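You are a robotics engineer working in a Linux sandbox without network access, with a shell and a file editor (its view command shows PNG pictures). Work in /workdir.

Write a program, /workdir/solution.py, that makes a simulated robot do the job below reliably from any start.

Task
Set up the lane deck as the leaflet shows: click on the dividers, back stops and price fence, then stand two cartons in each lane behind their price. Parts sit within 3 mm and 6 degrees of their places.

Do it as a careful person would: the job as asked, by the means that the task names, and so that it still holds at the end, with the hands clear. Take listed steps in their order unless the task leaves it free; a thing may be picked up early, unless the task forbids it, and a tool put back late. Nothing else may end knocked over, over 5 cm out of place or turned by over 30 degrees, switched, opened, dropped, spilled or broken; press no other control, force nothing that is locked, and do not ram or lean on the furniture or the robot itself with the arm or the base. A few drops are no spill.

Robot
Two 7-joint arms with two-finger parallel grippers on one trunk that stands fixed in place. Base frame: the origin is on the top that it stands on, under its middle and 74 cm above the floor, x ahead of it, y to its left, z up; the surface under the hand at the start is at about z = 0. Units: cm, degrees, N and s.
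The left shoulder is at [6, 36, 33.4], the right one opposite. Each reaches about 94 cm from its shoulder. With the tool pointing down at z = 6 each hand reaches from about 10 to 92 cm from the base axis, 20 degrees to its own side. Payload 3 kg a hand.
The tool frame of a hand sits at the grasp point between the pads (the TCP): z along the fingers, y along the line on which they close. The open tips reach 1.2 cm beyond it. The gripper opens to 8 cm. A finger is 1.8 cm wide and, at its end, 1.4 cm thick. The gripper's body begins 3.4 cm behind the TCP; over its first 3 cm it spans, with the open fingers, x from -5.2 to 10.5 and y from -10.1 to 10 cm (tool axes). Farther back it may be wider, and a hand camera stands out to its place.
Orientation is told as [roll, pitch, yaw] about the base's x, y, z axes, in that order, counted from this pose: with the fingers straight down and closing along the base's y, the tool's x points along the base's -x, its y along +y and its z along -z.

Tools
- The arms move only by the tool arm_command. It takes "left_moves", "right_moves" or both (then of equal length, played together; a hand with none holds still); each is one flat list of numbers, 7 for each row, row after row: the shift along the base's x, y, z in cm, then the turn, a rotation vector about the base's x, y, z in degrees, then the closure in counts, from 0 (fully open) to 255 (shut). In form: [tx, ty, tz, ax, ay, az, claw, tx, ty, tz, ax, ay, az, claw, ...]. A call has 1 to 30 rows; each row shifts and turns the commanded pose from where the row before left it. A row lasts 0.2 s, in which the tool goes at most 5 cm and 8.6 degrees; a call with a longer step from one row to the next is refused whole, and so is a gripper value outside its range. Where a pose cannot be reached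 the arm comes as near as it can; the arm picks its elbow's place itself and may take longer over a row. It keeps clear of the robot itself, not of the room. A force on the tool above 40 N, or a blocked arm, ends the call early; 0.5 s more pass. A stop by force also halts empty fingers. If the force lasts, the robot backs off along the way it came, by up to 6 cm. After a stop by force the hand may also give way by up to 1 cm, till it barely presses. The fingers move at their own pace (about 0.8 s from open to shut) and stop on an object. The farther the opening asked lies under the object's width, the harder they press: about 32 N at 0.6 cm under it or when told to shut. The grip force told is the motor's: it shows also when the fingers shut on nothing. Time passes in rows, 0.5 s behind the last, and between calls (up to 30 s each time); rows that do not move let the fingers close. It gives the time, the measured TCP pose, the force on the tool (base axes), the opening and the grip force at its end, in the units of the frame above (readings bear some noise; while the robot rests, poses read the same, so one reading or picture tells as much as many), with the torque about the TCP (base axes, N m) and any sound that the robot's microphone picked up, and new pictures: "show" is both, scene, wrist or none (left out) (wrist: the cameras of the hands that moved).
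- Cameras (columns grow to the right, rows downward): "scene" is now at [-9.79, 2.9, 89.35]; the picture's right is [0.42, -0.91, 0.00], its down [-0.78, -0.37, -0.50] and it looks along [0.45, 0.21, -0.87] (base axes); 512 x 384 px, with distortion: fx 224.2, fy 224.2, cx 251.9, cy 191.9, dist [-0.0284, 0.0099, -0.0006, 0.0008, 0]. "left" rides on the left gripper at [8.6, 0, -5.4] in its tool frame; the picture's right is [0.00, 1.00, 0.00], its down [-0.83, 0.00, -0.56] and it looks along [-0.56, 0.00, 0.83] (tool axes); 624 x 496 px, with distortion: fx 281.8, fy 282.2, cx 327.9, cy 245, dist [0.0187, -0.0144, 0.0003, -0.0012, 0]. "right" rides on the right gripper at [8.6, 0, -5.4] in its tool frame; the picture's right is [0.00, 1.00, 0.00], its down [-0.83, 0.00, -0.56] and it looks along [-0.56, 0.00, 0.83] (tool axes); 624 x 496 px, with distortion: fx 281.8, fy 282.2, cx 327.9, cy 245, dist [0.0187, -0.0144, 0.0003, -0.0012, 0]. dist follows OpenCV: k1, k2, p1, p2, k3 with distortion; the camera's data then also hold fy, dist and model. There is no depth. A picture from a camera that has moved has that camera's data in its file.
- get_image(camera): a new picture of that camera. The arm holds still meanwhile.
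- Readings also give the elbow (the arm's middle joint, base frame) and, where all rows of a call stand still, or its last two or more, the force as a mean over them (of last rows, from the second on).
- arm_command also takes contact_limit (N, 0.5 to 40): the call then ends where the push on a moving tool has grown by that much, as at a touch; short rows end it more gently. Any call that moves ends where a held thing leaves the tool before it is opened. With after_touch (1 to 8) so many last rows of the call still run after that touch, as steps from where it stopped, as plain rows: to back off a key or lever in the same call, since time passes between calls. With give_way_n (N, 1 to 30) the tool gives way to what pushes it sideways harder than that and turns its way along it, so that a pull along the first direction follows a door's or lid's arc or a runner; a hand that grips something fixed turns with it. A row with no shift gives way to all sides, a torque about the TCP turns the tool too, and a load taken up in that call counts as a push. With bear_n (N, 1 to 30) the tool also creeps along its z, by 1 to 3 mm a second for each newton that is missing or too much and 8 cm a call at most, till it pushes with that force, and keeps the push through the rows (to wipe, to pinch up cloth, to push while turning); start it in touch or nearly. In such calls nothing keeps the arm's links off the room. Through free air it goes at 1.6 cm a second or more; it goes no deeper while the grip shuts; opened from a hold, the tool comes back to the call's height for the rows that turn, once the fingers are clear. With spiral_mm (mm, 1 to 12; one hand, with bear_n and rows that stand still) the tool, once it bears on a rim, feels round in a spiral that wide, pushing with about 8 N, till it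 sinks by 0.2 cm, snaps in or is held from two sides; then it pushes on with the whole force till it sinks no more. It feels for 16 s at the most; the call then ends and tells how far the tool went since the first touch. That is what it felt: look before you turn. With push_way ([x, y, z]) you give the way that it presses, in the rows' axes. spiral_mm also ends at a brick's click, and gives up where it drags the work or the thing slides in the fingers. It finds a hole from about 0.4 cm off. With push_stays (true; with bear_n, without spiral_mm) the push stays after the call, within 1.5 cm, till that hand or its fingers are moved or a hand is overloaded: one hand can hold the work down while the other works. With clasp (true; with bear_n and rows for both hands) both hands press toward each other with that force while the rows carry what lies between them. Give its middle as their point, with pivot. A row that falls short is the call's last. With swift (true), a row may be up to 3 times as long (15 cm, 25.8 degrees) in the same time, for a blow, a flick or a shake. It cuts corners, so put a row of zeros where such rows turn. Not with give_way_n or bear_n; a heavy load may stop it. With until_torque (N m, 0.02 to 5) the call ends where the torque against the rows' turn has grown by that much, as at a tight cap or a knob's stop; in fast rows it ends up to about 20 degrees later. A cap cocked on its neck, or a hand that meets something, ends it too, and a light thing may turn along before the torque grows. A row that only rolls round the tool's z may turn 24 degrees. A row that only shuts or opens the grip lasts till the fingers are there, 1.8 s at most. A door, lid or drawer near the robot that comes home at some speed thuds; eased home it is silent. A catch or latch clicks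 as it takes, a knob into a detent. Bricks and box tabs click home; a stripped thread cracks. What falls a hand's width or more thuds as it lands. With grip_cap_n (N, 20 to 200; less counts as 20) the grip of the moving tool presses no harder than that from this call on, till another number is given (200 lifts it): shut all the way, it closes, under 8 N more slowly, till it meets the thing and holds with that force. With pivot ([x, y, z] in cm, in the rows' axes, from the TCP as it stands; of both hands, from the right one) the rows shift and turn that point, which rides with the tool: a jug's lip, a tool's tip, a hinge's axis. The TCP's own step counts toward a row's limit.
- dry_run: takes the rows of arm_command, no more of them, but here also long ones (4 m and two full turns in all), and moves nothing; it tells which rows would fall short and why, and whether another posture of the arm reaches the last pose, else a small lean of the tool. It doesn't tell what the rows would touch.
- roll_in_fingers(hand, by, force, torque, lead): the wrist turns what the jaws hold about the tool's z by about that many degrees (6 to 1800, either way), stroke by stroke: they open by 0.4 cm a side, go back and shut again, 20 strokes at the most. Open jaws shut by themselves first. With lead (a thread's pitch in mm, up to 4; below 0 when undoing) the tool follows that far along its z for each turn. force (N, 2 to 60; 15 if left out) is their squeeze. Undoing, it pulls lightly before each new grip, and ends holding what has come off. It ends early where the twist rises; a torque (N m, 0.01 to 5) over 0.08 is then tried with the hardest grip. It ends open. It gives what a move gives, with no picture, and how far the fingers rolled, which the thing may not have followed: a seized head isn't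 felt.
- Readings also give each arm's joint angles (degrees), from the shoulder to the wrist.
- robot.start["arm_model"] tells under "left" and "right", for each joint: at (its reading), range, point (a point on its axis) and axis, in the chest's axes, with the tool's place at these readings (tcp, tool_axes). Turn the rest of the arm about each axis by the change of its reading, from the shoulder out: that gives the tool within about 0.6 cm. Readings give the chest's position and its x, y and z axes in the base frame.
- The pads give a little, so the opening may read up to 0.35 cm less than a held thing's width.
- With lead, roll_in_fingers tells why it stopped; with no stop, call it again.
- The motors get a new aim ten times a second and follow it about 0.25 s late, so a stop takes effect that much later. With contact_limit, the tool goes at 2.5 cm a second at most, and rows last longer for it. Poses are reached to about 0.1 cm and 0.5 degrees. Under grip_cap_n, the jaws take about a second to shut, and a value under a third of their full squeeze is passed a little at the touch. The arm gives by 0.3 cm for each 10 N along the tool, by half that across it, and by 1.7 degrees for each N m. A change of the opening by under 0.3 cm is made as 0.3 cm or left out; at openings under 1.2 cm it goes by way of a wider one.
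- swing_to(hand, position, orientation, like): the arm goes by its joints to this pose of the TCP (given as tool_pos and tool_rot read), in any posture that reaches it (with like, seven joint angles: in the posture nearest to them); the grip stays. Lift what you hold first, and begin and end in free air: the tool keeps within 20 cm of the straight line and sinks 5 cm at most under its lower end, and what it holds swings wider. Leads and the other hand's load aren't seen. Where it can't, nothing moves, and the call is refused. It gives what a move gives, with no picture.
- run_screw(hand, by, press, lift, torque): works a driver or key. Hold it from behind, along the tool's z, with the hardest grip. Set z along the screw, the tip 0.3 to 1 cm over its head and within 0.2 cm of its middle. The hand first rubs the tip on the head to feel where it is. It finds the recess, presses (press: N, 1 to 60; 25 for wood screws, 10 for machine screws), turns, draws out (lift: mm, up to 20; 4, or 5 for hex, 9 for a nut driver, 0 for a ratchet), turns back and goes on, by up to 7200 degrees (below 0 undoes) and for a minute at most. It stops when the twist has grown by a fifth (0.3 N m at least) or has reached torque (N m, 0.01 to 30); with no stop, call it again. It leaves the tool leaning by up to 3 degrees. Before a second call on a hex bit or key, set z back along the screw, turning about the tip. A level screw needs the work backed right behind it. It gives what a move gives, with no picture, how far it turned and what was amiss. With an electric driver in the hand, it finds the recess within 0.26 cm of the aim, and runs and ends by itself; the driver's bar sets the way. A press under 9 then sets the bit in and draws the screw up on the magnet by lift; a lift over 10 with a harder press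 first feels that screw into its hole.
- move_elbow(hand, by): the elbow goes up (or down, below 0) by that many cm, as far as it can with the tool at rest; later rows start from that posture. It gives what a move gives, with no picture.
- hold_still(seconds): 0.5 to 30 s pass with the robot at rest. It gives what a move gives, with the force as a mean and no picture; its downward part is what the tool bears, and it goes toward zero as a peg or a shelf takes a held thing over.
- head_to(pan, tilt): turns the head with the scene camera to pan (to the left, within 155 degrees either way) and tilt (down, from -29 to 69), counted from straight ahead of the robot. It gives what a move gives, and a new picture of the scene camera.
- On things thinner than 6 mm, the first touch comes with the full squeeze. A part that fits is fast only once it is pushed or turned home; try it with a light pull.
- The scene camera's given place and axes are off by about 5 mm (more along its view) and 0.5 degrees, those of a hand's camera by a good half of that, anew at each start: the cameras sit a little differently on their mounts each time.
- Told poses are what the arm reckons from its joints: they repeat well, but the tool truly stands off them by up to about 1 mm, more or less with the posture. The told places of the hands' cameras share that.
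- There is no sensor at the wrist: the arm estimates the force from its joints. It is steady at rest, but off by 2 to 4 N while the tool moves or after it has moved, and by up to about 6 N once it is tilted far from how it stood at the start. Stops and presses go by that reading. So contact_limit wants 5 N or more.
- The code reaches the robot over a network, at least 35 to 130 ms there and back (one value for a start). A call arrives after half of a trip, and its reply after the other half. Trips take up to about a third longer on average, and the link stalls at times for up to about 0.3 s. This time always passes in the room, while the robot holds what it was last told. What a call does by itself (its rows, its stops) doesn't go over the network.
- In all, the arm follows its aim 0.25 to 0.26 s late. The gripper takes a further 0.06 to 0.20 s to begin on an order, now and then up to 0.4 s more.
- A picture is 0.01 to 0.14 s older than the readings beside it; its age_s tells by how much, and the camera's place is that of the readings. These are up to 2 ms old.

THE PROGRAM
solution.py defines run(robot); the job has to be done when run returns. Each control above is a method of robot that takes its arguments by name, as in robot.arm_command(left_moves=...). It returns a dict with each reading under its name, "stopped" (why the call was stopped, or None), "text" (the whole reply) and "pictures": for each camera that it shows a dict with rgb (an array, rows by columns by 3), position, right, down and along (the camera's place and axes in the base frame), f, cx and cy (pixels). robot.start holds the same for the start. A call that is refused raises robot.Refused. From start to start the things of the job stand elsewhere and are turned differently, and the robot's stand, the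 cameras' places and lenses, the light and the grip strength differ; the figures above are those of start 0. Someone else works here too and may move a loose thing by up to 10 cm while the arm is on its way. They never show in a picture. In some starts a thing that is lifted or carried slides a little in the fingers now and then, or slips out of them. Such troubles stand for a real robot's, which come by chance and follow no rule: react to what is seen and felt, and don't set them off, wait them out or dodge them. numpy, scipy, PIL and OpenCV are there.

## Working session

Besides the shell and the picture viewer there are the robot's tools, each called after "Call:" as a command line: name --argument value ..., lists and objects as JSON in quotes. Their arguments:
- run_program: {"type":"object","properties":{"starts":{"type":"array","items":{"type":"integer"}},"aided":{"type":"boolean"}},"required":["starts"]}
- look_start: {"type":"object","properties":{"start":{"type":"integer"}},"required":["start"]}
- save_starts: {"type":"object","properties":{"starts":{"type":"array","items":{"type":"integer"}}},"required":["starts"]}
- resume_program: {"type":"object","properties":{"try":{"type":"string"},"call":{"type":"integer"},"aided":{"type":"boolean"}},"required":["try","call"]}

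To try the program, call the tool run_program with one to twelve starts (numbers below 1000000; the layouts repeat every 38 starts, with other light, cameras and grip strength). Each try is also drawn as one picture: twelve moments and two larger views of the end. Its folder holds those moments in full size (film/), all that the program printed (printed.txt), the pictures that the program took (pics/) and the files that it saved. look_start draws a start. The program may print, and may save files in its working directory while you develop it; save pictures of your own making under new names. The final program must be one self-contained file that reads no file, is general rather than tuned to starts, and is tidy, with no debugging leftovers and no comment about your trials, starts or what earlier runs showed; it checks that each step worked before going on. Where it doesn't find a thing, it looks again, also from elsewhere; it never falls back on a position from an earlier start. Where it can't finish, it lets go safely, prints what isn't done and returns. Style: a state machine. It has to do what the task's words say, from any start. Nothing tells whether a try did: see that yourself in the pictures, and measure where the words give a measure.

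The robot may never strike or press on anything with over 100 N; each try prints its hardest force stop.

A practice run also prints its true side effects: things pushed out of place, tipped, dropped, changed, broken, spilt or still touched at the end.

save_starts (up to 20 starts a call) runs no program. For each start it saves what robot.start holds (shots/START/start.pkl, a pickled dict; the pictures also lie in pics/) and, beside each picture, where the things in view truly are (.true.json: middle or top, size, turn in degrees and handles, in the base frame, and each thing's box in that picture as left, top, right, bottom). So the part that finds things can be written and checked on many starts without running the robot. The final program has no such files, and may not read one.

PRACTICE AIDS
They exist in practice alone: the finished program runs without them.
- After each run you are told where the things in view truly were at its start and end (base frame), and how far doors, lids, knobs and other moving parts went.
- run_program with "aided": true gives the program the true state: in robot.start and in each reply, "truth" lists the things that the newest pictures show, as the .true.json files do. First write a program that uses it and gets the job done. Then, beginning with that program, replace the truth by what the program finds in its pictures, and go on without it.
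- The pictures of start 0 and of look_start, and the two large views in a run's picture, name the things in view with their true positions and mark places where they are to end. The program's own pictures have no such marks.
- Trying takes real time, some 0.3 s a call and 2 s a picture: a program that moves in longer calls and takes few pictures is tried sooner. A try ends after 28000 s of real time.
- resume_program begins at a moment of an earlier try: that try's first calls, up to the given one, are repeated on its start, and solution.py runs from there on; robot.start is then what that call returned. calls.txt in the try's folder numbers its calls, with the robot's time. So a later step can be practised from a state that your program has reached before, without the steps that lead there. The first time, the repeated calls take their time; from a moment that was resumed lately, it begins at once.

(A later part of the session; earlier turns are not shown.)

```bash
cd /workdir && cat src/c_sight.py
```

```text
# ---------------------------------------------------------------------------------------- seeing the parts

RED, PURPLE, TEAL, ORANGE, PALE, DARK, YELLOW, GROUND, DECK_BLUE = range(9)
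# How each colour shows beside the table's: its share, and the means, spreads and correlations of its three tones.
PAINTS = [
    (RED, 0.42, (-0.77, -0.748, -0.429), (0.32, 0.448, 0.245), (0.69, 0.62, 0.94)),
    (RED, 0.18, (-0.27, -0.617, -0.587), (0.33, 0.391, 0.278), (0.89, 0.85, 0.98)),
    (PURPLE, 0.36, (-0.46, 0.346, -0.423), (0.42, 0.106, 0.174), (-0.10, 0.58, -0.78)),
    (PURPLE, 0.14, (-0.66, 0.543, -0.724), (0.35, 0.099, 0.174), (0.08, -0.25, -0.78)),
    (PURPLE, 0.11, (-0.38, 0.121, -0.102), (0.24, 0.058, 0.075), (0.11, -0.12, -0.59)),
    (TEAL, 0.43, (-0.77, 0.733, 0.257), (0.35, 0.400, 0.159), (-0.38, -0.43, 0.96)),
    (TEAL, 0.17, (-0.18, 1.120, 0.363), (0.25, 0.444, 0.200), (-0.77, -0.78, 0.98)),
    (ORANGE, 0.41, (-0.63, -1.389, 0.116), (0.34, 0.388, 0.126), (0.40, 0.25, -0.69)),
    (ORANGE, 0.19, (-0.19, -0.246, -0.052), (0.44, 0.278, 0.035), (0.11, -0.63, -0.21)),
    (PALE, 1.41, (-0.02, 0.169, -0.029), (0.20, 0.037, 0.013), (0.03, -0.40, -0.42)),
    (PALE, 0.09, (-0.57, 0.176, -0.014), (0.30, 0.080, 0.020), (-0.24, -0.36, -0.08)),
    (DARK, 0.58, (-1.67, 0.061, 0.010), (0.38, 0.066, 0.024), (-0.23, 0.03, -0.45)),
    (DARK, 0.29, (-1.31, 0.261, -0.030), (0.38, 0.057, 0.020), (0.03, -0.10, -0.38)),
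    (DARK, 0.13, (-2.13, 0.175, -0.008), (0.39, 0.120, 0.048), (0.22, -0.06, -0.18)),
    (YELLOW, 0.40, (-0.39, -1.442, 0.746), (0.29, 0.592, 0.291), (0.55, -0.54, -0.98)),
    (GROUND, 2.79, (0.02, 0.013, -0.007), (0.16, 0.025, 0.012), (0.42, -0.39, -0.50)),
    (GROUND, 0.18, (-0.54, -0.052, 0.018), (0.26, 0.041, 0.019), (0.35, -0.50, -0.46)),
    (GROUND, 0.03, (-0.96, -0.065, 0.011), (0.43, 0.097, 0.025), (0.33, -0.44, -0.19)),
    (DECK_BLUE, 1.22, (-0.38, 0.475, -0.011), (0.19, 0.088, 0.019), (-0.58, -0.52, 0.46)),
    (DECK_BLUE, 0.97, (-0.25, 0.367, -0.027), (0.40, 0.105, 0.019), (-0.85, -0.69, 0.63)),
    (DECK_BLUE, 0.31, (-1.12, 0.312, 0.008), (0.33, 0.186, 0.028), (0.28, -0.19, -0.59))]
ON_TABLE = np.array([1.0, 1.0, 0.002, 0.02, 0.02, 10.0])
ANYHOW = np.array([1.0, 1.0, 1.0, 15.0, 15.0, 15.0])


def ramp(values, none, full):
    return np.clip((values - none) / (full - none), 0, 1)


def table_colour(views, deck):
    """The colour that the table has for one camera, taken round the deck."""
    points = moved(deck, grid(np.r_[-16:-10, 9:18], np.arange(-20, 20), [0]).reshape(-1, 3))
    return np.median(np.concatenate([sample(view.rgb, pixels)[sample(view.free, pixels) > 0.9]
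                                     for view in views for pixels in [view.project(points)]]), axis=0)


def tones(image):
    """Lightness, blue against red, and green against both."""
    red, green, blue = cv2.split(np.log(image))
    return cv2.merge([np.log(image.mean(-1)), blue - red, green - (red + blue) / 2])


def classify(view, table, deck):
    """Gives the view its maps of the tones, relative to the table, and of the colour classes."""
    relative = np.float32(view.rgb / table)
    view.tones, smooth = tones(blur(relative, 0.6) + 0.15), tones(blur(relative, 0.8) + 0.04)
    odds = np.zeros((9, *view.free.shape), np.float32)
    for colour, share, mean, spread, (a, b, c) in PAINTS:
        whiten = inverse(np.linalg.cholesky(np.array([[1, a, b], [a, 1, c], [b, c, 1]]) * np.outer(spread, spread)))
        distance = cv2.transform(cv2.transform(smooth, np.c_[whiten, -whiten @ mean]) ** 2, np.ones((1, 3)))
        odds[colour] += share * np.linalg.det(whiten) * np.exp(-np.minimum(distance, 80) / 2)
    on_deck = np.zeros_like(view.free)
    view.fill(on_deck, moved(deck @ DECK_BOX, CUBE), 1)
    odds[GROUND] = odds[GROUND] * (1 - 0.95 * cv2.erode(on_deck, np.ones((7, 7))))
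    odds[GROUND] += odds[DECK_BLUE] * (0.05 + 0.95 * cv2.dilate(on_deck, np.ones((7, 7))))
    classes = odds[:DECK_BLUE] / (odds[:DECK_BLUE].sum(0) + 0.003) * ramp(np.float32(view.rgb.max(-1)), 254, 248)
    # Print on a carton counts as the colour round it. Blur widens strong colours by a pixel, and narrows dark ones.
    classes[:PALE] = [cv2.erode(cv2.dilate(blur(one, 0.7), np.ones((5, 5))), np.ones((7, 7))) for one in classes[:PALE]]
    classes[PALE:] *= 1 - classes[:PALE].max(0)
    dark = cv2.dilate(classes[DARK], np.ones((3, 3))) * (1 - classes[:PALE].max(0))
    classes[PALE:] *= np.minimum(1, (1 - dark) / (1.001 - classes[DARK]))
    classes[DARK] = dark
    view.classes = cv2.merge(list(np.uint8(255 * classes.clip(0, 1))))


class Kind:
    """What parts of one sort look like and how they may lie."""

    def __init__(self, name, shape, colour, tips, reversible, count):
        self.name, self.shape, self.colour, self.reversible, self.count = name, shape, colour, reversible, count
        self.rests = [self.resting(spin(*tip)) for tip in [(0, 0, 0), *tips]]
        self.paint = np.full(len(shape.faces), colour)
        self.rounding = 0.055 if colour < PALE else 0.03 if colour == DARK else 0.0
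        self.own = np.float32(np.arange(8) == colour)
        if colour < PALE:
            self.own[PALE] = 0.6
        if colour == YELLOW:
            self.own[:PALE] = 0.6
            _, y, z = shape.faces[:, 0].T
            for lane, middle in enumerate(LANE_Y):
                self.paint[(shape.faces[:, 1, 0] < -0.9) & (np.abs(y - middle) < 3.3) & (np.abs(z - 1.7) < 1.2)] = lane
        self.shows = np.float32(self.own > 0)

    def resting(self, tip):
        """The pose, with this turn, in which the part lies on the level 0 with its middle over the origin."""
        return shift(*-moved(tip, self.shape.middle)[:2], -moved(tip, self.shape.corners)[:, 2].min()) @ tip

    def twins(self, frame):
        """The poses that look and serve the same as this one."""
        return [frame, frame @ spin(z=180)] if self.reversible else [frame]

    def laid_down(self, frame):
        """The pose at rest on the table that is nearest to this one."""
        rests = [twin for rest in self.rests for twin in self.twins(rest)]
        rest = max(rests, key=lambda rest: rest[2, :3] @ frame[2, :3])
        turn = frame[:3, :3] @ rest[:3, :3].T
        yaw = math.degrees(math.atan2(turn[1, 0] - turn[0, 1], turn[0, 0] + turn[1, 1]))
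        return shift(*moved(frame, self.shape.middle)[:2]) @ spin(z=yaw) @ rest


DIVIDER = Kind('divider', DIVIDER_SHAPE, PALE, [(102, 0, 0)], True, 5)
STOP = Kind('back stop', STOP_SHAPE, DARK, [(0, -90, 0), (90, 0, 0), (-90, 0, 0), (0, 115, 0)], False, 4)
FENCE = Kind('price fence', FENCE_SHAPE, YELLOW, [(0, -90, 0), (0, 117, 0)], False, 1)
CARTONS = [Kind(f'{name} carton', shape, lane, [(0, 90, 0), (90, 0, 0), (180, 0, 0)], True, 2)
           for lane, ((name, _, _), shape) in enumerate(zip(LANES, CARTON_SHAPES))]
KINDS = [*CARTONS, STOP, FENCE, DIVIDER]
LEAFLET = Kind('leaflet', Shape(prism([(0, 0), (19.3, 0), (9.65, 26.5)], 21)), PALE, [], False, 1)
LEAFLET.shape.boxes = np.array([spin(y=20) @ box(-0.35, 9, -21.6, 21.6, -3, 28.8), box(9, 20, -21.6, 21.6, 0, 27)])
LEAFLET.shows[:] = 1
DECK = Kind('deck', Shape(moved(DECK_BOX, CUBE)), GROUND, [], False, 1)
ARM_FOOT = Kind("arm's foot", Shape(block(-16, 8.3, 9, 14)), PALE, [], False, 2)
HEAD_POLE = Kind("head's pole", Shape(block(-6, 6, 6, 2), block(-3.5, 3.5, 3.5, 85)), DARK, [], False, 1)


class Thing:
    """One part, with its pose and, once it has been put there, its place."""

    def __init__(self, kind, frame):
        self.kind, self.frame, self.place = kind, frame, None

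    @property
    def middle(self):
        return moved(self.frame, self.kind.shape.middle)

    @property
    def boxes(self):
        return self.frame @ self.kind.shape.boxes

    @property
    def lowest(self):
        return moved(self.frame, self.kind.shape.corners)[:, 2].min()

    @property
    def upright(self):
        return self.frame[2, 2] > 0.9995

    def is_at(self, frame, distance, angle):
        return any(np.less(apart(twin, frame), (distance, angle)).all() for twin in self.kind.twins(self.frame))

    def overlaps(self, others, share=0.04):
        """Whether more than this share of the thing would lie inside one of the others."""
        inner = moved(self.frame, self.kind.shape.faces[:, 0] - 0.12 * self.kind.shape.faces[:, 1])
        return any((other.kind.shape.depth(moved(inverse(other.frame), inner)) > 0).mean() > share for other in others
                   if np.linalg.norm(self.middle - other.middle) < self.kind.shape.radius + other.kind.shape.radius)


def in_sight(view, points, things):
    """Which of the points the view shows, hidden by neither the hand nor the things."""
    seen = sample(view.free, view.project(points)) > 0.9
    rays = points - view.eye
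    for thing in things:
        offset = thing.middle - view.eye
        near = seen & (np.linalg.norm(np.cross(unit(rays), offset), axis=1) < thing.kind.shape.radius)
        if near.any():
            seen[near] = thing.kind.shape.hit(thing.frame, view.eye, rays[near]) > 0.998
    return seen


def visible_edges(thing, view, others):
    """Points on the thing's edges that the view shows, the normals there in the picture, and which are outline."""
    edges = thing.kind.shape.edges @ thing.frame[:3, :3].T
    edges[:, 0] += thing.frame[:3, 3]
    facing = ((view.eye - edges[:, :1]) * edges[:, 2:]).sum(-1) > 0
    keep = facing.any(1)
    keep[keep] = in_sight(view, edges[keep, 0], [thing, *others])
    points, along, first, second = edges[keep].transpose(1, 0, 2)
    pixels = view.project(points)
    normals = unit(view.project(points + 0.05 * along) - pixels)[:, ::-1] * (1, -1)
    normals *= np.where(((view.project(points + 0.05 * (first + second)) - pixels) * normals).sum(1) < 0, -1, 1)[:, None]
    outline = np.isinf(thing.kind.shape.hit(thing.frame, view.eye, view.rays(pixels + 1.2 * normals)))
    return points - thing.kind.rounding * (first + second), normals, outline & ~facing[keep].all(1)


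def match_edges(thing, view, others, reach, fine):
    """Looks across each edge for the change of colour class or, if fine, of colour."""
    points, normals, outline = visible_edges(thing, view, others)
    if not fine:
        points, normals = points[outline], normals[outline]
    pixels = view.project(points)
    span = max(2.0, reach * view.focal[0] / np.linalg.norm(thing.middle - view.eye))
    offsets = np.arange(-math.ceil(span) - 2, math.ceil(span) + 2.1, 0.5)
    across = pixels[:, None] + offsets[:, None] * normals[:, None]
    if fine:
        sideways = 1.2 * normals[:, None, ::-1] * (1, -1)
        tones = sum(sample(view.tones, across + side * sideways) for side in (-1, 0, 1)) / 3
        change = np.linalg.norm(tones[:, 2:] - tones[:, :-2], axis=-1) / 0.05
    else:
        own = view.colours(across) @ thing.kind.own
        change = (own[:, :-2] - own[:, 2:]) / 0.2
    change *= sample(view.free, across[:, 1:-1]) > 0.9
    before, peak, after = change[:, :-2], change[:, 1:-1], change[:, 2:]
    offsets = offsets[2:-2]
    liked = np.sqrt(np.maximum(peak, 0)) * ((peak > before) & (peak >= after)) * np.exp(-(offsets / span) ** 2)
    at = np.arange(len(points)), liked.argmax(1)
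    exact = offsets[at[1]] + 0.25 * (after - before)[at] / np.maximum((2 * peak - before - after)[at], 1e-6)
    weights = ramp(peak[at], 0.3, 1.5) * (liked[at] > 0)
    return points, normals, np.clip(exact, -span - 1, span + 1), weights, span


def refine(thing, views, others, spread=ON_TABLE, basis=None, stages=((0.6, 0), (0.4, 0), (0.25, 0), (0.15, 1), (0.1, 1), (0.1, 1))):
    """The thing moved so that its edges fall on those in the views; spread is its freedom in the basis' axes."""
    basis = shift(*thing.middle) if basis is None else basis
    start, step = inverse(basis) @ thing.frame, np.zeros(6)
    fitted = Thing(thing.kind, thing.frame)
    for reach, fine in stages:
        slopes, misses, weights, scales = [], [], [], []
        for view in views:
            points, normals, offsets, weight, span = match_edges(fitted, view, others, reach, fine)
            local = moved(inverse(basis), points)
            slopes.append(np.transpose([((view.project(moved(basis @ nudge(small), local)) - view.project(points))
                                         * normals).sum(1) * 100 for small in np.eye(6) / 100]))
            misses.append(offsets)
            weights.append(weight)
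            scales.append(np.full(len(weight), 0.6 if fine else span / 3))
        slopes, misses, weights, scales = map(np.concatenate, (slopes, misses, weights, scales))
        change = np.zeros(6)
        for loosened in (3, 2, 1, 1):
            trust = weights / (1 + ((misses - slopes @ change) / scales / loosened) ** 2) / (3 * scales) ** 2
            change = np.linalg.solve(slopes.T * trust @ slopes + np.diag(spread ** -2), slopes.T * trust @ misses - step / spread ** 2)
        step += change
        fitted.frame = basis @ nudge(step) @ start
    return fitted


def agreement(thing, views, others):
    """How well the views bear the thing out (1 at best), and how much of it they show (1: a whole view)."""
    kind, total, shown = thing.kind, 0.0, 0.0
    alike = [other for other in others if other.kind.colour == kind.colour]
    points, normals = moved(thing.frame, kind.shape.faces[:, 0]), kind.shape.faces[:, 1] @ thing.frame[:3, :3].T
    for view in views:
        area = (unit(view.eye - points) * normals).sum(1)
        seen = area > 0
        seen[seen] = in_sight(view, points[seen], [thing, *others])
        if seen.sum() < 10:
            continue
        classes = view.colours(view.project(points[seen]))
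        colour = classes[np.arange(len(classes)), kind.paint[seen]] + classes[:, PALE] * (0.6 if kind.colour != PALE and kind.colour != DARK else 0)
        inside = np.average(np.minimum(colour, 1) - classes[:, GROUND], weights=area[seen])
        rim, outward, outline = visible_edges(thing, view, others)
        outline[outline] = in_sight(view, view.eye + 2 * (rim[outline] - view.eye), alike)
        pixels, outward = view.project(rim[outline]), 2 * outward[outline]
        drop = (view.colours(pixels - outward) - view.colours(pixels + outward)) @ kind.own
        share = area[seen].sum() / area[area > 0].sum()
        total += share * (inside + (ramp(drop, 0.1, 0.5).mean() if len(drop) else 0)) / 2
        shown += share
    return total / max(shown, 1e-6), shown


def best_views(thing, views, count=5):
    """The nearest views that have the thing in them."""
    corners = moved(thing.frame, thing.kind.shape.corners)
    worth = [sample(view.free, view.project(corners)).mean() ** 2 / np.linalg.norm(view.eye - thing.middle) for view in views]
    return [views[at] for at in np.argsort(worth)[::-1][:count] if worth[at] > 0]


def relocate(thing, views, others):
    """The thing where the views bear it out best, at or a little beside its pose, and how well they do."""
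    best, worth = thing, -np.inf
    for aside, ahead in ((0, 0), (0, 1.2), (0, -1.2), (1.2, 0), (-1.2, 0), (0, 2.4), (0, -2.4), (2.4, 0), (-2.4, 0)):
        way = unit(thing.frame[:3, np.abs(thing.frame[2, :3]).argmin()] * (1, 1, 0))
        seen = refine(Thing(thing.kind, shift(*ahead * way + aside * np.cross(Z, way)) @ thing.frame), views, others)
        score = agreement(seen, views, others)[0]
        if score > worth + 0.04:
            best, worth = seen, score
        if worth > 0.88:
            break
    return best, worth


def render(view, things):
    """For each pixel, the depth at which it meets one of the things, and the colours that it may then have."""
    depth, expected = np.full(view.free.shape, 999, np.float32), np.zeros((*view.free.shape, 8), np.float32)
    for thing in things:
        outline = np.zeros_like(depth)
        view.fill(outline, moved(thing.frame, thing.kind.shape.corners), 1)
        rows, columns = np.nonzero(outline)
        hits = thing.kind.shape.hit(thing.frame, view.eye, view.rays(np.c_[columns, rows]))
        nearer = hits < depth[rows, columns]
        depth[rows[nearer], columns[nearer]], expected[rows[nearer], columns[nearer]] = hits[nearer], thing.kind.shows
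    expected[..., GROUND] = 1
    return cv2.erode(depth, np.ones((3, 3))), cv2.dilate(expected, np.ones((5, 5)))


class Volume:
    """For each cell over a piece of the table, the colours that the views give it: new ones, and those of what is behind."""

    CELL, HEIGHT = 0.4, 12

    def __init__(self, views, deck, low, high, known):
        self.frame = deck @ shift(*low, self.CELL / 2)
        counts = np.int32(np.r_[np.subtract(high, low), self.HEIGHT] / self.CELL)
        self.new, self.behind = np.zeros((2, *counts, 8), np.uint16)
        for view in views:
            depth, expected = render(view, known)
            maps = [np.uint8(view.classes * view.free[..., None] * share) for share in (1 - expected, expected)]
            for layer in range(counts[2]):
                cells = moved(self.frame, grid(*map(np.arange, counts[:2]), [layer])[:, :, 0] * self.CELL)
                pixels = view.project(cells)
                pixels[(cells - view.eye) @ view.frame[:3, 2] > sample(depth, pixels)] = -9
                for total, colours in zip((self.new, self.behind), maps):
                    total[:, :, layer] += sample(colours, pixels)

    def filled(self, kind, colours):
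        """How well each cell fits a part of the kind: 1 where all views give it these colours, down to -2."""
        against = np.einsum('...c,c', self.behind, 1 - kind.shows, dtype=np.float32)
        return (np.einsum('...c,c', self.new, colours, dtype=np.float32) - 2 * against) / (self.new.sum(-1, np.float32) + against + 128)


class Search:
    """Finds the parts of one kind, beyond the known things, in a volume."""

    def __init__(self, kind, volume, views, known):
        self.kind, self.volume, self.views, self.known = kind, volume, views, known
        self.cells = np.argwhere(volume.filled(kind, np.float32(np.arange(8) == kind.colour)) > 0.2)
        self.pad = math.ceil((kind.shape.radius + 1) / volume.CELL) + 4
        self.fill = np.pad(volume.filled(kind, kind.own), ((self.pad,) * 2, (self.pad,) * 2, (1, 12)))
        self.fill[..., 0] = -1
        self.strides = np.array(self.fill.strides) // self.fill.itemsize
        faces = kind.shape.faces[np.linspace(0, len(kind.shape.faces) - 1, 70).astype(int)]
        self.probes = np.array([faces[:, 0] + depth * faces[:, 1] for depth in (-0.12, 0.9)]).reshape(-1, 3)

    def indices(self, frames):
        """Where in the flattened volume the probes fall, for poses in the volume's frame."""
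        cells = np.round((self.probes @ frames[..., :3, :3].swapaxes(-1, -2) + frames[..., None, :3, 3]) / self.volume.CELL)
        return np.clip(np.int32(cells) + (self.pad, self.pad, 1), 0, np.subtract(self.fill.shape, 1)) @ self.strides

    def score(self, indices):
        """How well a pose fills cells of the part's colour and leaves those round it free."""
        inner, outer = np.split(self.fill.ravel()[indices], 2, axis=-1)
        return inner.mean(-1) - 0.8 * np.maximum(outer, 0).mean(-1)

    def rest_poses(self, level):
        """The best poses at rest on a level, as (score, pose in the volume's frame)."""
        columns = np.zeros(self.volume.new.shape[:2], np.uint8)
        columns[tuple(self.cells[:, :2].T)] = 1
        columns, found = np.argwhere(cv2.dilate(columns, np.ones((7, 7)))), []
        for rest in self.kind.rests[:3 if self.kind in CARTONS else None]:
            half_turn = self.kind in CARTONS or self.kind.reversible and rest[2, 2] > 0.5
            for yaw in np.arange(0, 180 if half_turn else 360, min(10, 28 / self.kind.shape.radius)):
                frame = shift(z=level - self.volume.CELL / 2) @ spin(z=yaw) @ rest
                scores = self.score((columns @ self.strides[:2])[:, None] + self.indices(frame))
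                for _ in range(self.kind.count + 1):
                    at = scores.argmax()
                    found.append((scores[at], shift(*columns[at] * self.volume.CELL) @ frame))
                    scores[np.abs(columns - columns[at]).max(1) < 5] = -9
        return sorted(found, key=lambda guess: -guess[0])

    def tumbled_poses(self):
        """The best poses at any tilt, reached by small steps from level and from random ones."""
        random, shape = np.random.default_rng(0), self.kind.shape
        frames = np.tile(np.eye(4), (6000, 1, 1))
        frames[:, :3, :3] = Rotation.from_quat(random.normal(size=(len(frames), 4))).as_matrix()
        frames[:, :3, 3] = random.choice(self.cells, len(frames)) * self.volume.CELL - frames[:, :3, :3] @ shape.middle
        frames = np.array([*frames[np.argsort(-self.score(self.indices(frames)))[:120]],
                           *(frame for level in (0, 1.4, 3, 5.4) for _, frame in self.rest_poses(level)[:20])])
        squares = shape.faces[:, 0].var(0)
        for stride in np.geomspace(1, 0.15, 14):
            steps = np.tile(np.eye(4), (len(frames), 20, 1, 1))
            turns = random.normal(size=(len(frames) * 19, 3)) * 0.6 * stride / np.sqrt(squares.sum() - squares)
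            steps[:, 1:, :3, :3] = Rotation.from_rotvec(turns).as_matrix().reshape(-1, 19, 3, 3)
            steps[:, 1:, :3, 3] = random.normal(size=(len(frames), 19, 3)) * 0.6 * stride
            tried = (frames @ shift(*shape.middle))[:, None] @ steps @ shift(*-shape.middle)
            scores = self.score(self.indices(tried))
            frames = tried[np.arange(len(frames)), scores.argmax(1)]
        return sorted(zip(scores.max(1), frames), key=lambda guess: -guess[0])

    def fits(self, poses, count, spread):
        """So many different ones of the poses fitted to the views, as (agreement, thing)."""
        guesses = []
        for score, frame in poses:
            guess = Thing(self.kind, self.volume.frame @ frame)
            if score < 0.05 or len(guesses) == count:
                break
            if not any(guess.is_at(frame, 1.5, 25) for other in guesses for frame in (other.frame, upended(other).frame)) \
                    and not guess.overlaps(self.known, 0.2):
                guesses.append(guess)
        return [self.fit(guess, spread) for guess in guesses]

    def fit(self, guess, spread):
        near = best_views(guess, self.views)
        guess = refine(guess, near, self.known, spread)
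        score, shown = agreement(guess, near, self.known)
        return score * min(1.0, shown / 0.6), guess

    def best(self, fits, wanted, least):
        """The best of the fits that leave room for each other."""
        found = []
        for score, guess in sorted(fits, key=lambda fit: -fit[0]):
            if len(found) < wanted and score > least and not guess.overlaps(self.known + found):
                found.append(guess)
        return [right_way_up(thing, self.views, self.known + [other for other in found if other is not thing]) for thing in found]

    def find(self, wanted, likely=()):
        """Up to so many parts: in likely poses, at rest on the table or, failing that, anyhow."""
        if not len(self.cells):
            return []
        level = self.fits(self.rest_poses(0), 4 * wanted + 6, ON_TABLE)
        level += [self.fit(Thing(self.kind, frame), ON_TABLE) for frame in likely]
        sure = self.best(level, wanted, 0.8)
        if len(sure) == wanted:
            return sure
        tilted = [self.fit(guess, ANYHOW) for score, guess in level if score > 0.4]
        tilted += self.fits(self.tumbled_poses(), 4 * wanted + 10, ANYHOW)
        propped = []
        for score, guess in tilted:
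            laid = self.kind.laid_down(guess.frame)
            if guess.is_at(laid, 0.4, 8) and not any(other.is_at(laid, 0.4, 4) for _, other in level):
                level.append(self.fit(Thing(self.kind, laid), ON_TABLE))
            if guess.lowest > -0.25 and not guess.is_at(laid, 0.3, 4):
                propped.append((score - (0.06 if self.supported(guess) else 0.35), guess))
        return self.best(level + propped, wanted, 0.45)

    def supported(self, thing):
        bearers = [other.boxes for other in self.known if other.kind not in (ARM_FOOT, HEAD_POLE)]
        return thing.lowest < 0.3 or clearance([thing.boxes], np.concatenate(bearers))[0] < 0.3


def upended(thing):
    """A carton with its ends exchanged; any other part as it is."""
    middle = shift(*thing.kind.shape.middle)
    return Thing(thing.kind, thing.frame @ middle @ spin(x=180) @ inverse(middle)) if thing.kind in CARTONS else thing


def right_way_up(thing, views, others):
    """The thing, or the same upended if the bar codes, which lie low on a carton's narrow sides, say so."""
    if thing.kind not in CARTONS:
        return thing
    thing = max(thing, upended(thing), key=lambda one: one.frame[2, 2])
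    votes = 0.0
    for view, side in itertools.product(views, (1, -1)):
        patches = grid((-0.8, 0, 0.8), [side * (CARTON_WIDTH / 2 + 0.01)], np.array((0.3, 0.5, 1.5, 1.7)) * thing.kind.shape.middle[2])
        points = moved(thing.frame, patches.reshape(-1, 3))
        facing = side * unit(view.eye - points.mean(0)) @ thing.frame[:3, 1]
        if facing > 0.25 and in_sight(view, points, others).all():
            chroma = np.linalg.norm(sample(view.tones, view.project(points))[:, 1:] - (0.08, 0), axis=1).reshape(3, 2, 2).mean((0, 2))
            votes += facing * (chroma[1] - chroma[0]) / chroma.sum()
    return upended(thing) if votes < -0.3 * thing.frame[2, 2] else thing


def find_leaflet(views, deck):
    """The pose of the middle of the leaflet's front foot: a pale strip with bare table before and beside it."""
    cell = 0.5
    points = grid(np.arange(10, 42, cell), np.arange(-46, 46, cell), [0])[:, :, 0]
    ground = [sample(view.classes[..., GROUND] * view.free / 255, view.project(moved(deck, points))) for view in views]
    covered = 1 - np.sort(ground, axis=0)[-2]
    patch = grid(np.arange(-9, 9.1, cell), np.arange(-26, 26.1, cell), [0])[:, :, 0]
    best, found = 0.5, None
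    for yaw in range(-20, 21):
        x, y, _ = moved(spin(z=-yaw), patch).transpose(2, 0, 1)
        strip, around = (x > 0) & (np.abs(y) < 21), (np.abs(x) < 2.5) & (np.abs(y) < 23.5)
        weights = (strip & around) / (strip & around).sum() - (~strip & around) / (~strip & around).sum()
        match = cv2.matchTemplate(covered, np.float32(weights), cv2.TM_CCORR)
        at = np.unravel_index(match.argmax(), match.shape)
        if match[at] > best:
            best, found = match[at], deck @ shift(*points[at[0] + len(x) // 2, at[1] + x.shape[1] // 2]) @ spin(z=yaw)
    return found


def find_clutter(views, deck, things):
    """Boxes over what stands to the right of the parts: the room through which no view shows the table."""
    xs, ys = np.arange(-28, 40, 4), np.arange(-46, -70, -1)
    points = moved(deck, grid(np.arange(-30, 38), ys, [7])[:, :, 0])
    ground, seen = np.zeros((2,) + points.shape[:2], bool)
    for view in views:
        shown = in_sight(view, points.reshape(-1, 3), things).reshape(seen.shape)
        ground |= shown & (view.colours(view.project(points))[..., GROUND] > 0.6)
        seen |= shown
    filled = cv2.erode(np.uint8(seen & ~ground), np.ones((2, 2))).reshape(len(xs), 4, -1).any(1)
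    filled[:, -1] = True
    return [deck @ box(x - 2, x + 2, -130, ys[row.argmax()] + 1, 0, 28 if x > 12 else 20) for x, row in zip(xs, filled)]


def deck_offset(view, deck, things):
    """The small shift that brings the deck to where this view shows its free studs."""
    clear = np.all([in_sight(view, moved(deck, STUDS + corner), things) for corner in CUBE * (0.6, 0.6, 0.3) + (0, 0, 0.4)], axis=0)
    studs, pixels = find_studs(view, deck, STUDS[clear], 0.3)
    if len(studs) < 3:
        return np.eye(4)
    points = moved(deck, studs)
    pivot = shift(*points.mean(0))

    def offset(step):
        return pivot @ nudge(step) @ inverse(pivot)

    def errors(step):
        return np.r_[(view.project(moved(offset(step), points)) - pixels).ravel(), step * (4, 4, 4, 8, 8, 6)]

    return offset(least_squares(errors, np.zeros(6), loss='soft_l1', f_scale=0.5).x)
```

```bash
cd /workdir && cat src/e_plan.py
```

```text
# ---------------------------------------------------------------------------------------- planning

TABLE_BOX = box(-60, 140, -130, 130, -5, 0)
WALL_BOX = box(39, 60, -130, 100, 0, 150)
APPROACH = 5.0


class Grip:
    """A way to hold a part: the tool's pose in the part's frame, its way out in its own, and the openings."""

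    def __init__(self, tool, width, cost=0.0, way_out=-Z):
        self.tool, self.width, self.cost, self.way_out = tool, width, cost, way_out
        self.before, self.after = max(width + 1.3, 2.0), max(width + 0.7, 1.4)
        self.hand_before, self.hand_after = hand_boxes(self.before), hand_boxes(self.after)
        self.stands = tool[2, 2] < -0.4 and moved(tool, CUBE @ self.hand_after[:, :3, :3].swapaxes(1, 2)
                                                  + self.hand_after[:, None, :3, 3])[..., 2].min() > 0.15

    def backed(self, tool, distance=APPROACH):
        return tool @ shift(*distance * self.way_out)


def grips(kind, across, width, points, leans=range(0, 360, 15), towards=-Z):
    """Grips that close along one axis at points (x, y, z, cost), leaning about that axis."""
    found = []
    for (*point, cost), lean, closing in itertools.product(points, leans, (across, -across)):
        fingers = moved(spin(*lean * across), towards)
        found.append(Grip(pose(point, np.array([np.cross(closing, fingers), closing, fingers]).T), width, cost))
    gaps = clearance([grip.tool @ grip.hand_after for grip in found], kind.shape.boxes)
    return [grip for grip, gap in zip(found, gaps) if gap > 0.09]


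def top_grips(kind, across, width, points, lean):
    """Grips on a standing part, which the hand leaves straight upwards."""
    return [Grip(grip.tool, width, grip.cost + (math.degrees(math.acos(min(1, -grip.tool[2, 2]))) / 30) ** 2, grip.tool[2, :3])
            for grip in grips(kind, across, width, points, range(-lean, lean + 1, 15)) if grip.stands]


OPEN_HAND = Grip(TOOL_DOWN, FULL_OPENING - 1.3)
ALONG_DIVIDER, ALONG_FENCE = (0, -2, 2, -4, 4), (-1.6, 1.6, -6, 6, -10, 10)
TOP_GRIPS = {
    DIVIDER: top_grips(DIVIDER, Y, 0.3, [(x, 0, z, abs(x) / 2 + z - 3.1) for x in ALONG_DIVIDER for z in (3.1, 3.6, 4.1)], 45),
    STOP: top_grips(STOP, X, 0.4, [(-1.1, 0, 5.0, 0), (-1.1, 0, 5.5, 0.4)], 30)
    + top_grips(STOP, Y, 4.2, [(-1.1, 0, 5.4, 1.0), (-1.1, 0, 5.8, 1.4)], 45),
    FENCE: top_grips(FENCE, X, 0.3, [(-0.65, y, z, z - 2.9 + abs(y) / 4) for y in ALONG_FENCE for z in (2.9, 3.4, 3.9)], 30)}
ALL_GRIPS = {
    DIVIDER: grips(DIVIDER, Y, 0.3, [(x, 0, z, abs(x) / 8 + z / 2 - 1.3) for x in (*ALONG_DIVIDER, -5.5, 5.5) for z in (2.6, 3.6)])
    + grips(DIVIDER, Y, 1.6, [(x, 0, z, 0.5 - z) for x in (*ALONG_DIVIDER, -5.5, 5.5) for z in (0.3, -0.4)])
    + [grip for side in (1, -1) for grip in grips(DIVIDER, Z, FOOT, [(x, 1.5 * side, FOOT / 2, 1) for x in (*ALONG_DIVIDER, -5.2, 5.2)],
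                                                  [0], -side * Y)],
    STOP: grips(STOP, X, 0.4, [(-1.1, y, z, 0) for y in (0, -1.4, 1.4) for z in (4.6, 5.2)])
    + grips(STOP, Y, 4.2, [(0.4, 0, 0.4, 0), (1.0, 0, 0.4, 0.4), (-0.7, 0, 0.6, 0.2), (-1.4, 0, 0.6, 0.5), (-1.1, 0, 3, 1), (-1.1, 0, 5, 1)])
    + grips(STOP, Z, FOOT, [(0.8, y, FOOT / 2, 0.5) for y in (-1.6, 1.6)], towards=-X),
    FENCE: grips(FENCE, X, 0.3, [(-0.65, y, z, abs(y) / 4 + z - 2.6) for y in ALONG_FENCE for z in (2.6, 3.6)])
    + grips(FENCE, Z, FOOT, [(x, y, FOOT / 2, abs(y) / 4) for x in (0.9, 1.2) for y in ALONG_FENCE], towards=-X)
    + grips(FENCE, X, 1.6, [(0, y, z, abs(y) / 4 + 0.5 - z) for y in ALONG_FENCE for z in (0.3, -0.4)])
    + grips(FENCE, Z, 3.4, [(x, y, 1.7, abs(y) / 4 + 1) for x in (-0.7, -1.3) for y in ALONG_FENCE], (-15, 0, 15), X)
    + grips(FENCE, spin(y=27)[2, :3], 3.75, [(-0.95, y, 1.21, abs(y) / 4 + 2) for y in ALONG_FENCE], [0], spin(y=27)[0, :3])}
for carton, (_, depth, height) in zip(CARTONS, LANES):
    TOP_GRIPS[carton] = (top_grips(carton, Y, CARTON_WIDTH, [(0, 0, height - down, 1.3 - down) for down in (1.3, 0.7, 0.2)], 45)
                         + top_grips(carton, X, depth, [(0, 0, height - down, 2.3 - down) for down in (1.3, 0.0)], 45))
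    ALL_GRIPS[carton] = (
        grips(carton, Y, CARTON_WIDTH, [(x * depth, 0, z, abs(x)) for x in (0, -0.25, 0.25, -0.5, 0.5) for z in (0.9, height / 2, height - 0.9)])
        + grips(carton, X, depth, [(0, y, z, abs(y) / 6) for y in (0, -1.7, 1.7) for z in (0.9, height / 2, height - 0.9)]))


def crowding(first, second):
    """What it costs that the boxes of one arm come near those of the other."""
    gaps = clearance(first, second, far=7.0)
    return np.where(gaps > 2, 7 - gaps, np.inf)


class Place:
    """Where one part belongs."""

    def __init__(self, name, kind, frame):
        self.name, self.kind, self.frame = name, kind, frame


def leaflet_steps(deck):
    """The places, step by step as the leaflet has them; low cartons go first, to leave the fingers room."""
    def place(name, kind, x, y):
        return Place(name, kind, deck @ shift(x, y, DECK_TOP))

    def row(name, ahead):
        return [place(f'{name} {CARTONS[lane].name}', CARTONS[lane],
                      LANE_FRONT + (ahead + 1) * LANE_PLAY / 3 + (ahead + 0.5) * LANES[lane][1], LANE_Y[lane])
                for lane in np.argsort([height for _, _, height in LANES])]

    return [[place(f'divider {at + 1}', DIVIDER, 0, y) for at, y in enumerate(DIVIDER_Y)][::-1],
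            [place(f'back stop {at + 1}', STOP, x, y) for at, (x, y) in enumerate(zip(STOP_X, LANE_Y))][::-1],
            [place('price fence', FENCE, FENCE_X, 0)], row('rear', 1), row('front', 0)]


class Move:
    """One part's way, in one hand, to a goal: its place, or a spot on the table."""

    def __init__(self, arm, thing, grip, goal, place=None, cost=0.0):
        self.arm, self.thing, self.grip, self.goal, self.place, self.cost = arm, thing, grip, goal, place, cost
        self.hold = grip.tool
        self.tries = 0

    @property
    def grasp(self):
        return self.thing.frame @ self.hold

    @property
    def held(self):
        """The part's pose, reckoned from the hand's."""
        return self.arm.tool @ inverse(self.hold)

    @property
    def body(self):
        """The boxes of the hand and its load, in the tool's frame."""
        return np.concatenate([hand_boxes(self.grip.width), inverse(self.hold) @ self.thing.kind.shape.boxes])


class Handover(Move):
    """A fallen part's way to a pose in the air, in which the other hand can take it by its top."""


class Push(Move):
    """A part's way over the table before the open fingers, which go from the start to the end."""

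    def __init__(self, arm, thing, start, end, goal, cost):
        super().__init__(arm, thing, Grip(inverse(thing.frame) @ start, OPEN_HAND.width, 0, start[2, :3]), goal, None, cost)
        self.end = end


class Room:
    """What stands where, and the ways between."""

    def __init__(self, arms, deck):
        self.arms, self.deck, self.things, self.unseen, self.failed_grasps = arms, deck, [], [], []
        self.fixtures = [Thing(HEAD_POLE, shift()), *(Thing(ARM_FOOT, shift(*arm.chain.shoulder[:2])) for arm in arms)]
        self.columns = [shift(*arm.chain.shoulder[:2]) @ box(-7, 7, -7, 7, 0, 22) for arm in arms]
        self.clutter = [deck @ box(-25, 39, -55, 50, 0, 9), deck @ box(22, 39, -35, 35, 0, 27), deck @ box(-30, 39, -130, -55, 0, 20)]

    def others(self, thing=None):
        return [other for other in (*self.things, *self.fixtures, Thing(DECK, self.deck)) if other is not thing]

    def obstacles(self, without=None):
        return np.concatenate([[TABLE_BOX, self.deck @ WALL_BOX, *self.clutter, *self.unseen, *self.columns],
                               *(other.boxes for other in self.others(without))])

    @staticmethod
    def reach_costs(arm, tools, options, obstacles, taking=True):
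        """What it costs the arm to come to, or leave, each of these poses with these grips (inf: it can't)."""
        tools, obstacles = np.array(tools), np.array([*obstacles, *arm.keep_out])
        hands = np.array([grip.hand_before if taking else grip.hand_after for grip in options])
        ways_out = (tools[:, :3, :3] @ np.array([grip.way_out for grip in options])[..., None])[..., 0]
        costs = np.zeros(len(tools))
        for distance, whole_arm in ((0, False), (APPROACH / 2, False), (APPROACH, False), (0, True), (APPROACH, True)):
            left = np.flatnonzero(np.isfinite(costs))
            if not len(left):
                break
            poses = tools[left]
            poses[:, :3, 3] += distance * ways_out[left]
            if whole_arm:
                joints, strain = arm.chain.solve(poses)
                costs[left] += np.where(clearance(arm.chain.link_boxes(joints)[:, 1:], obstacles, far=0.1) > 0, strain / 2, np.inf)
            else:
                gaps = clearance(poses[:, None] @ hands[left], obstacles, far=1.0)
                costs[left] += np.where(gaps > 0.12, (1 if distance else 2) * (1 - gaps) ** 2, np.inf)
        return costs

    @staticmethod
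    def route(arm, start, goal, body, obstacles, margin, joints=None, pace=3.8):
        """The lowest way up, across and down on which the boxes of the body keep the margin, or None."""
        def gaps(path):
            return clearance(np.array(path)[:, None] @ body, obstacles, far=margin + 0.1)

        obstacles = np.array([*obstacles, *arm.keep_out])
        least = min(0.3, gaps([start, goal]).min()) - 0.1
        for floor in np.arange(min(start[2, 3], goal[2, 3]), 50, 1.0):
            ends = [raised(end, max(0, floor - end[2, 3])) for end in (start, goal)]
            if gaps(ends).min() < margin:
                continue
            first = arm.chain.solve(ends[:1], None if joints is None else joints[None])[0][0]
            across = arm.chain.sweep(*ends, first, arm.chain.solve(ends[1:])[0][0], pace)
            between = [pose((a[:3, 3] + b[:3, 3]) / 2, b[:3, :3]) for a, b in zip([ends[0], *across], across)]
            if gaps(across + between).min() < margin:
                continue
            path = line(start, ends[0], 2.0) + across + line(ends[1], goal, 2.0)
            angles, strain = arm.chain.solve(path)
            if gaps(path).min() > least and np.isfinite(strain).all() and \
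                    clearance(arm.chain.link_boxes(angles)[:, 1:], obstacles, far=0.1).min() > 0:
                return path
        return None

    def hover(self, move):
        """The tool's pose over the goal at which the load is still clear of all round it."""
        heights = np.arange(0 if isinstance(move, Handover) else 1.8, 14, 0.5)
        gaps = clearance([raised(move.goal, height) @ move.thing.kind.shape.boxes for height in heights], self.obstacles(move.thing))
        return raised(move.goal @ move.hold, heights[np.argmax(gaps > 1.0)])

    def takes(self, arm, thing, options=None):
        """The grips with which the arm can take the thing, as (cost, grip), the cheapest first."""
        options = options or (TOP_GRIPS if thing.upright else ALL_GRIPS)[thing.kind]
        tools = thing.frame @ np.array([grip.tool for grip in options])
        costs = [grip.cost for grip in options] + self.reach_costs(arm, tools, options, self.obstacles(thing))
        costs += 0 if thing.upright else 3 * (1 + tools[:, 2, 2])
        for tool in [tool for which, tool in self.failed_grasps if which is arm]:
            costs += 4 * np.exp(-(((tools - tool) * (3, 3, 3, 0.4)) ** 2).sum((1, 2)) / 2)
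        return [(costs[at], options[at]) for at in np.argsort(costs) if np.isfinite(costs[at])]

    def moves(self, thing, goals, place=None, goal_costs=0.0):
        """The moves that stand the thing at one of the goals, the cheapest first."""
        found = []
        for arm in self.arms:
            takes = [(cost, grip) for cost, grip in self.takes(arm, thing) if grip.stands]
            if place and thing.kind not in CARTONS:
                takes = [(cost + grip.cost, grip) for cost, grip in takes if np.abs(grip.tool[:2, 3]).max() < 2.1]
            for cost, grip in takes[:max(12, 300 // len(goals))]:
                costs = cost + goal_costs + self.reach_costs(arm, goals @ grip.tool, [grip] * len(goals), self.obstacles(thing), False)
                found += [Move(arm, thing, grip, goal, place, cost) for goal, cost in zip(goals, costs) if np.isfinite(cost)]
        return sorted(found, key=lambda move: move.cost)

    def handovers(self, thing):
        """The moves that hold the thing out to the other hand, the cheapest first."""
        tops, obstacles, found = TOP_GRIPS[thing.kind], self.obstacles(thing), []
        for giver in self.arms:
            pairs = []
            for cost, grip in self.takes(giver, thing)[:40]:
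                costs = [top.cost / 2 for top in tops] + crowding([top.tool @ top.hand_before for top in tops], grip.tool @ grip.hand_after)
                pairs += [(cost + costs[at], grip, tops[at]) for at in np.argsort(costs)[:2] if np.isfinite(costs[at])]
            for cost, grip, top in sorted(pairs, key=lambda pair: pair[0])[:8]:
                found += self.meetings(giver, thing, grip, top, cost, obstacles)
        return sorted(found, key=lambda move: move.cost)

    def meetings(self, giver, thing, grip, top, cost, obstacles):
        """The best handovers from one grip to another, with the two hands leaning towards each other."""
        between = unit(grip.tool[:3, 2] + top.tool[:3, 2] + 0.01 * top.tool[:3, 0])
        tips = [pose(rotation=Rotation.align_vectors([-Z], [unit(between + bias * top.tool[:3, 2])])[0].as_matrix()) for bias in (0, 1)]
        turns = [spin(z=yaw) @ tip @ shift(*-thing.kind.shape.middle) for tip in tips for yaw in range(0, 360, 30)]
        turns = [turn for turn in turns if (turn @ (grip.tool - top.tool))[1, 2] * giver.side <= 0]
        frames = np.array([shift(*point) @ turn for point in grid((26, 36, 44), (-12, 0, 12), (14, 20)).reshape(-1, 3) for turn in turns])
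        costs = cost + frames[:, 2, 3] / 6 + self.reach_costs(giver, frames @ grip.tool, [grip] * len(frames), obstacles, False)
        frames, costs = frames[np.isfinite(costs)], costs[np.isfinite(costs)]
        if not len(frames):
            return []
        costs += self.reach_costs(giver.partner, frames @ top.tool, [top] * len(frames), obstacles)
        costs += 3 - clearance(shift(z=-14) @ frames[:, None] @ thing.kind.shape.boxes, obstacles[1:]).clip(0)
        links = [arm.chain.link_boxes(arm.chain.solve(frames @ one.tool)[0]) for arm, one in ((giver, grip), (giver.partner, top))]
        costs += crowding(*links)
        return [Handover(giver, thing, grip, frames[at], None, costs[at]) for at in np.argsort(costs)[:3] if np.isfinite(costs[at])]

    def spots(self, thing, away_from=()):
        """Poses in which the thing may stand on the free table, and how awkward each is."""
        spots = [(x, y, yaw) for x in (-14, -6, 2, 9, 12, 15) for y in range(-42, 43, 6) for yaw in range(-180, 180, 45)]
        frames = np.array([self.deck @ shift(x, y) @ spin(z=yaw) for x, y, yaw in spots])
        gaps = clearance(frames[:, None] @ thing.kind.shape.boxes, self.obstacles(thing)[1:], far=6)
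        costs = (np.linalg.norm(frames[:, :3, 3] - thing.middle, axis=1) / 20 + (6 - gaps) / 2
                 + np.abs(np.array(spots)[:, 2]) / 180 + [abs(y) / 30 for _, y, _ in spots])
        for point in away_from:
            gaps[np.linalg.norm(frames[:, :3, 3] - point, axis=1) < 17] = 0
        best = [at for at in np.argsort(costs) if gaps[at] > 2][:120]
        return frames[best], costs[best]

    def pushes(self, thing):
        """The ways to draw the fence from the leaflet towards the deck, the cheapest first."""
        local, obstacles, hand = inverse(self.deck) @ thing.frame, self.obstacles(thing), hand_boxes(FULL_OPENING)
        (x, y, _), askew = moved(local, thing.kind.shape.middle), math.atan(local[0, 1] / local[1, 1])
        lanes = np.array([[self.deck @ shift(x + behind, y + aside, 1.55 + lean / 100) @ spin(y=-lean) @ TOOL_DOWN
                           for behind in np.arange(5, -8, -0.1)] for lean in (0, 3, 6, 10) for aside in (0, -1.5, 1.5, -3, 3)])

        def meeting(boxes, gap):
            return [lane[np.argmax(clearance(lane[:, None] @ hand, boxes) < gap)] for lane in lanes]

        starts, upwards, found = meeting(thing.boxes, 0.4), OPEN_HAND, []
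        for distance in np.arange(1.0, 7, 0.5):
            goal = self.deck @ shift(x - distance, y) @ spin(z=math.degrees(askew)) @ shift(-x, -y) @ local
            ends = meeting(goal @ thing.kind.shape.boxes, 0)
            afterwards = min([cost for arm in self.arms for cost, _ in self.suppose(thing, goal, self.takes, arm, thing)], default=np.inf)
            for arm in self.arms if clearance([goal @ thing.kind.shape.boxes], obstacles[1:])[0] > 1 else ():
                costs = self.reach_costs(arm, starts + ends, [upwards] * 2 * len(lanes), obstacles).reshape(2, -1).sum(0) + afterwards
                found += [Push(arm, thing, *way, goal, cost + abs(moved(inverse(goal), way[1][:3, 3])[1]) / 5)
                          for *way, cost in zip(starts, ends, costs) if np.isfinite(cost)]
        return sorted(found, key=lambda move: move.cost)

    @staticmethod
    def suppose(thing, frame, question, *arguments):
        """The answer to the question if the thing stood in that pose."""
        true_frame, thing.frame = thing.frame, frame
        answer = question(*arguments)
        thing.frame = true_frame
        return answer

    def shifts(self, thing, away_from=()):
        """Moves that bring the thing nearer to standing free on the table."""
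        spots, costs = self.spots(thing, away_from)
        yield from self.moves(thing, spots, None, costs)[:200:8]
        if not thing.upright:
            yield from self.handovers(thing)[:12]

    def options(self, place):
        """Moves that help to fill the place, the most direct first."""
        goals, loose = np.array(place.kind.twins(place.frame)), [thing for thing in self.things if not thing.place]
        on_deck = [thing for thing in loose if clearance([thing.boxes], [self.deck @ DECK_BOX @ np.diag((1, 1, 12, 1))])[0] < 0]
        intruders = [thing for thing in on_deck if clearance([thing.boxes], place.frame @ place.kind.shape.boxes)[0] < 0.1]
        fitting = [thing for thing in loose if thing.kind is place.kind and set(intruders) <= {thing}]
        for thing in on_deck:
            if thing in fitting and thing.upright:
                yield from self.moves(thing, goals, place)[:6]
            yield from self.shifts(thing)
        moves = [move for thing in fitting if thing.upright for move in self.moves(thing, goals, place)]
        yield from sorted(moves, key=lambda move: move.cost + np.linalg.norm(move.thing.middle - place.frame[:3, 3]) / 15
                          + move.arm.parked)[:12]
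        for thing in sorted(fitting, key=lambda thing: not thing.upright):
            for move in self.shifts(thing):
                if not thing.upright or not thing.is_at(move.goal, 3, 20) and self.suppose(thing, move.goal, self.moves, thing, goals, place):
                    yield move
            if thing.kind is FENCE:
                yield from self.pushes(thing)[:6]
        cramped = [thing.middle for thing in (intruders or fitting)[:1]] + [place.frame[:3, 3]]
        gaps = [np.linalg.norm(thing.middle - cramped, axis=1).min() for thing in loose]
        for thing in [loose[at] for at in np.argsort(gaps) if 0 < gaps[at] < 15]:
            yield from self.shifts(thing, cramped)

    def sights(self, arm, target, distance, pitch, yaw):
        """Poses of the tool from which its camera looks at the target, those nearest the wish first."""
        options = grid(pitch + np.arange(-30, 31, 10), (-20, 0, 20), yaw + np.arange(-45, 46, 15)).reshape(-1, 3)
        tools = Rotation.from_euler('yxz', options, degrees=True).as_matrix()
        tools = np.array([pose(rotation=rotation) for rotation in tools]) @ TOOL_DOWN
        cameras = tools @ CAMERA_ON_TOOL
        tools[:, :3, 3] = target - distance * cameras[:, :3, :3] @ unit(np.array([0, -0.16, 1])) - cameras[:, :3, 3]
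        costs = self.reach_costs(arm, tools, [OPEN_HAND] * len(tools), self.obstacles())
        costs += (((options - (pitch, 0, yaw)) / (15, 15, 25)) ** 2).sum(1)
        costs[clearance(tools[:, None] @ hand_boxes(FULL_OPENING), self.obstacles()) < 2.5] = np.inf
        return [tools[at] for at in np.argsort(costs)[:5] if np.isfinite(costs[at])]
```

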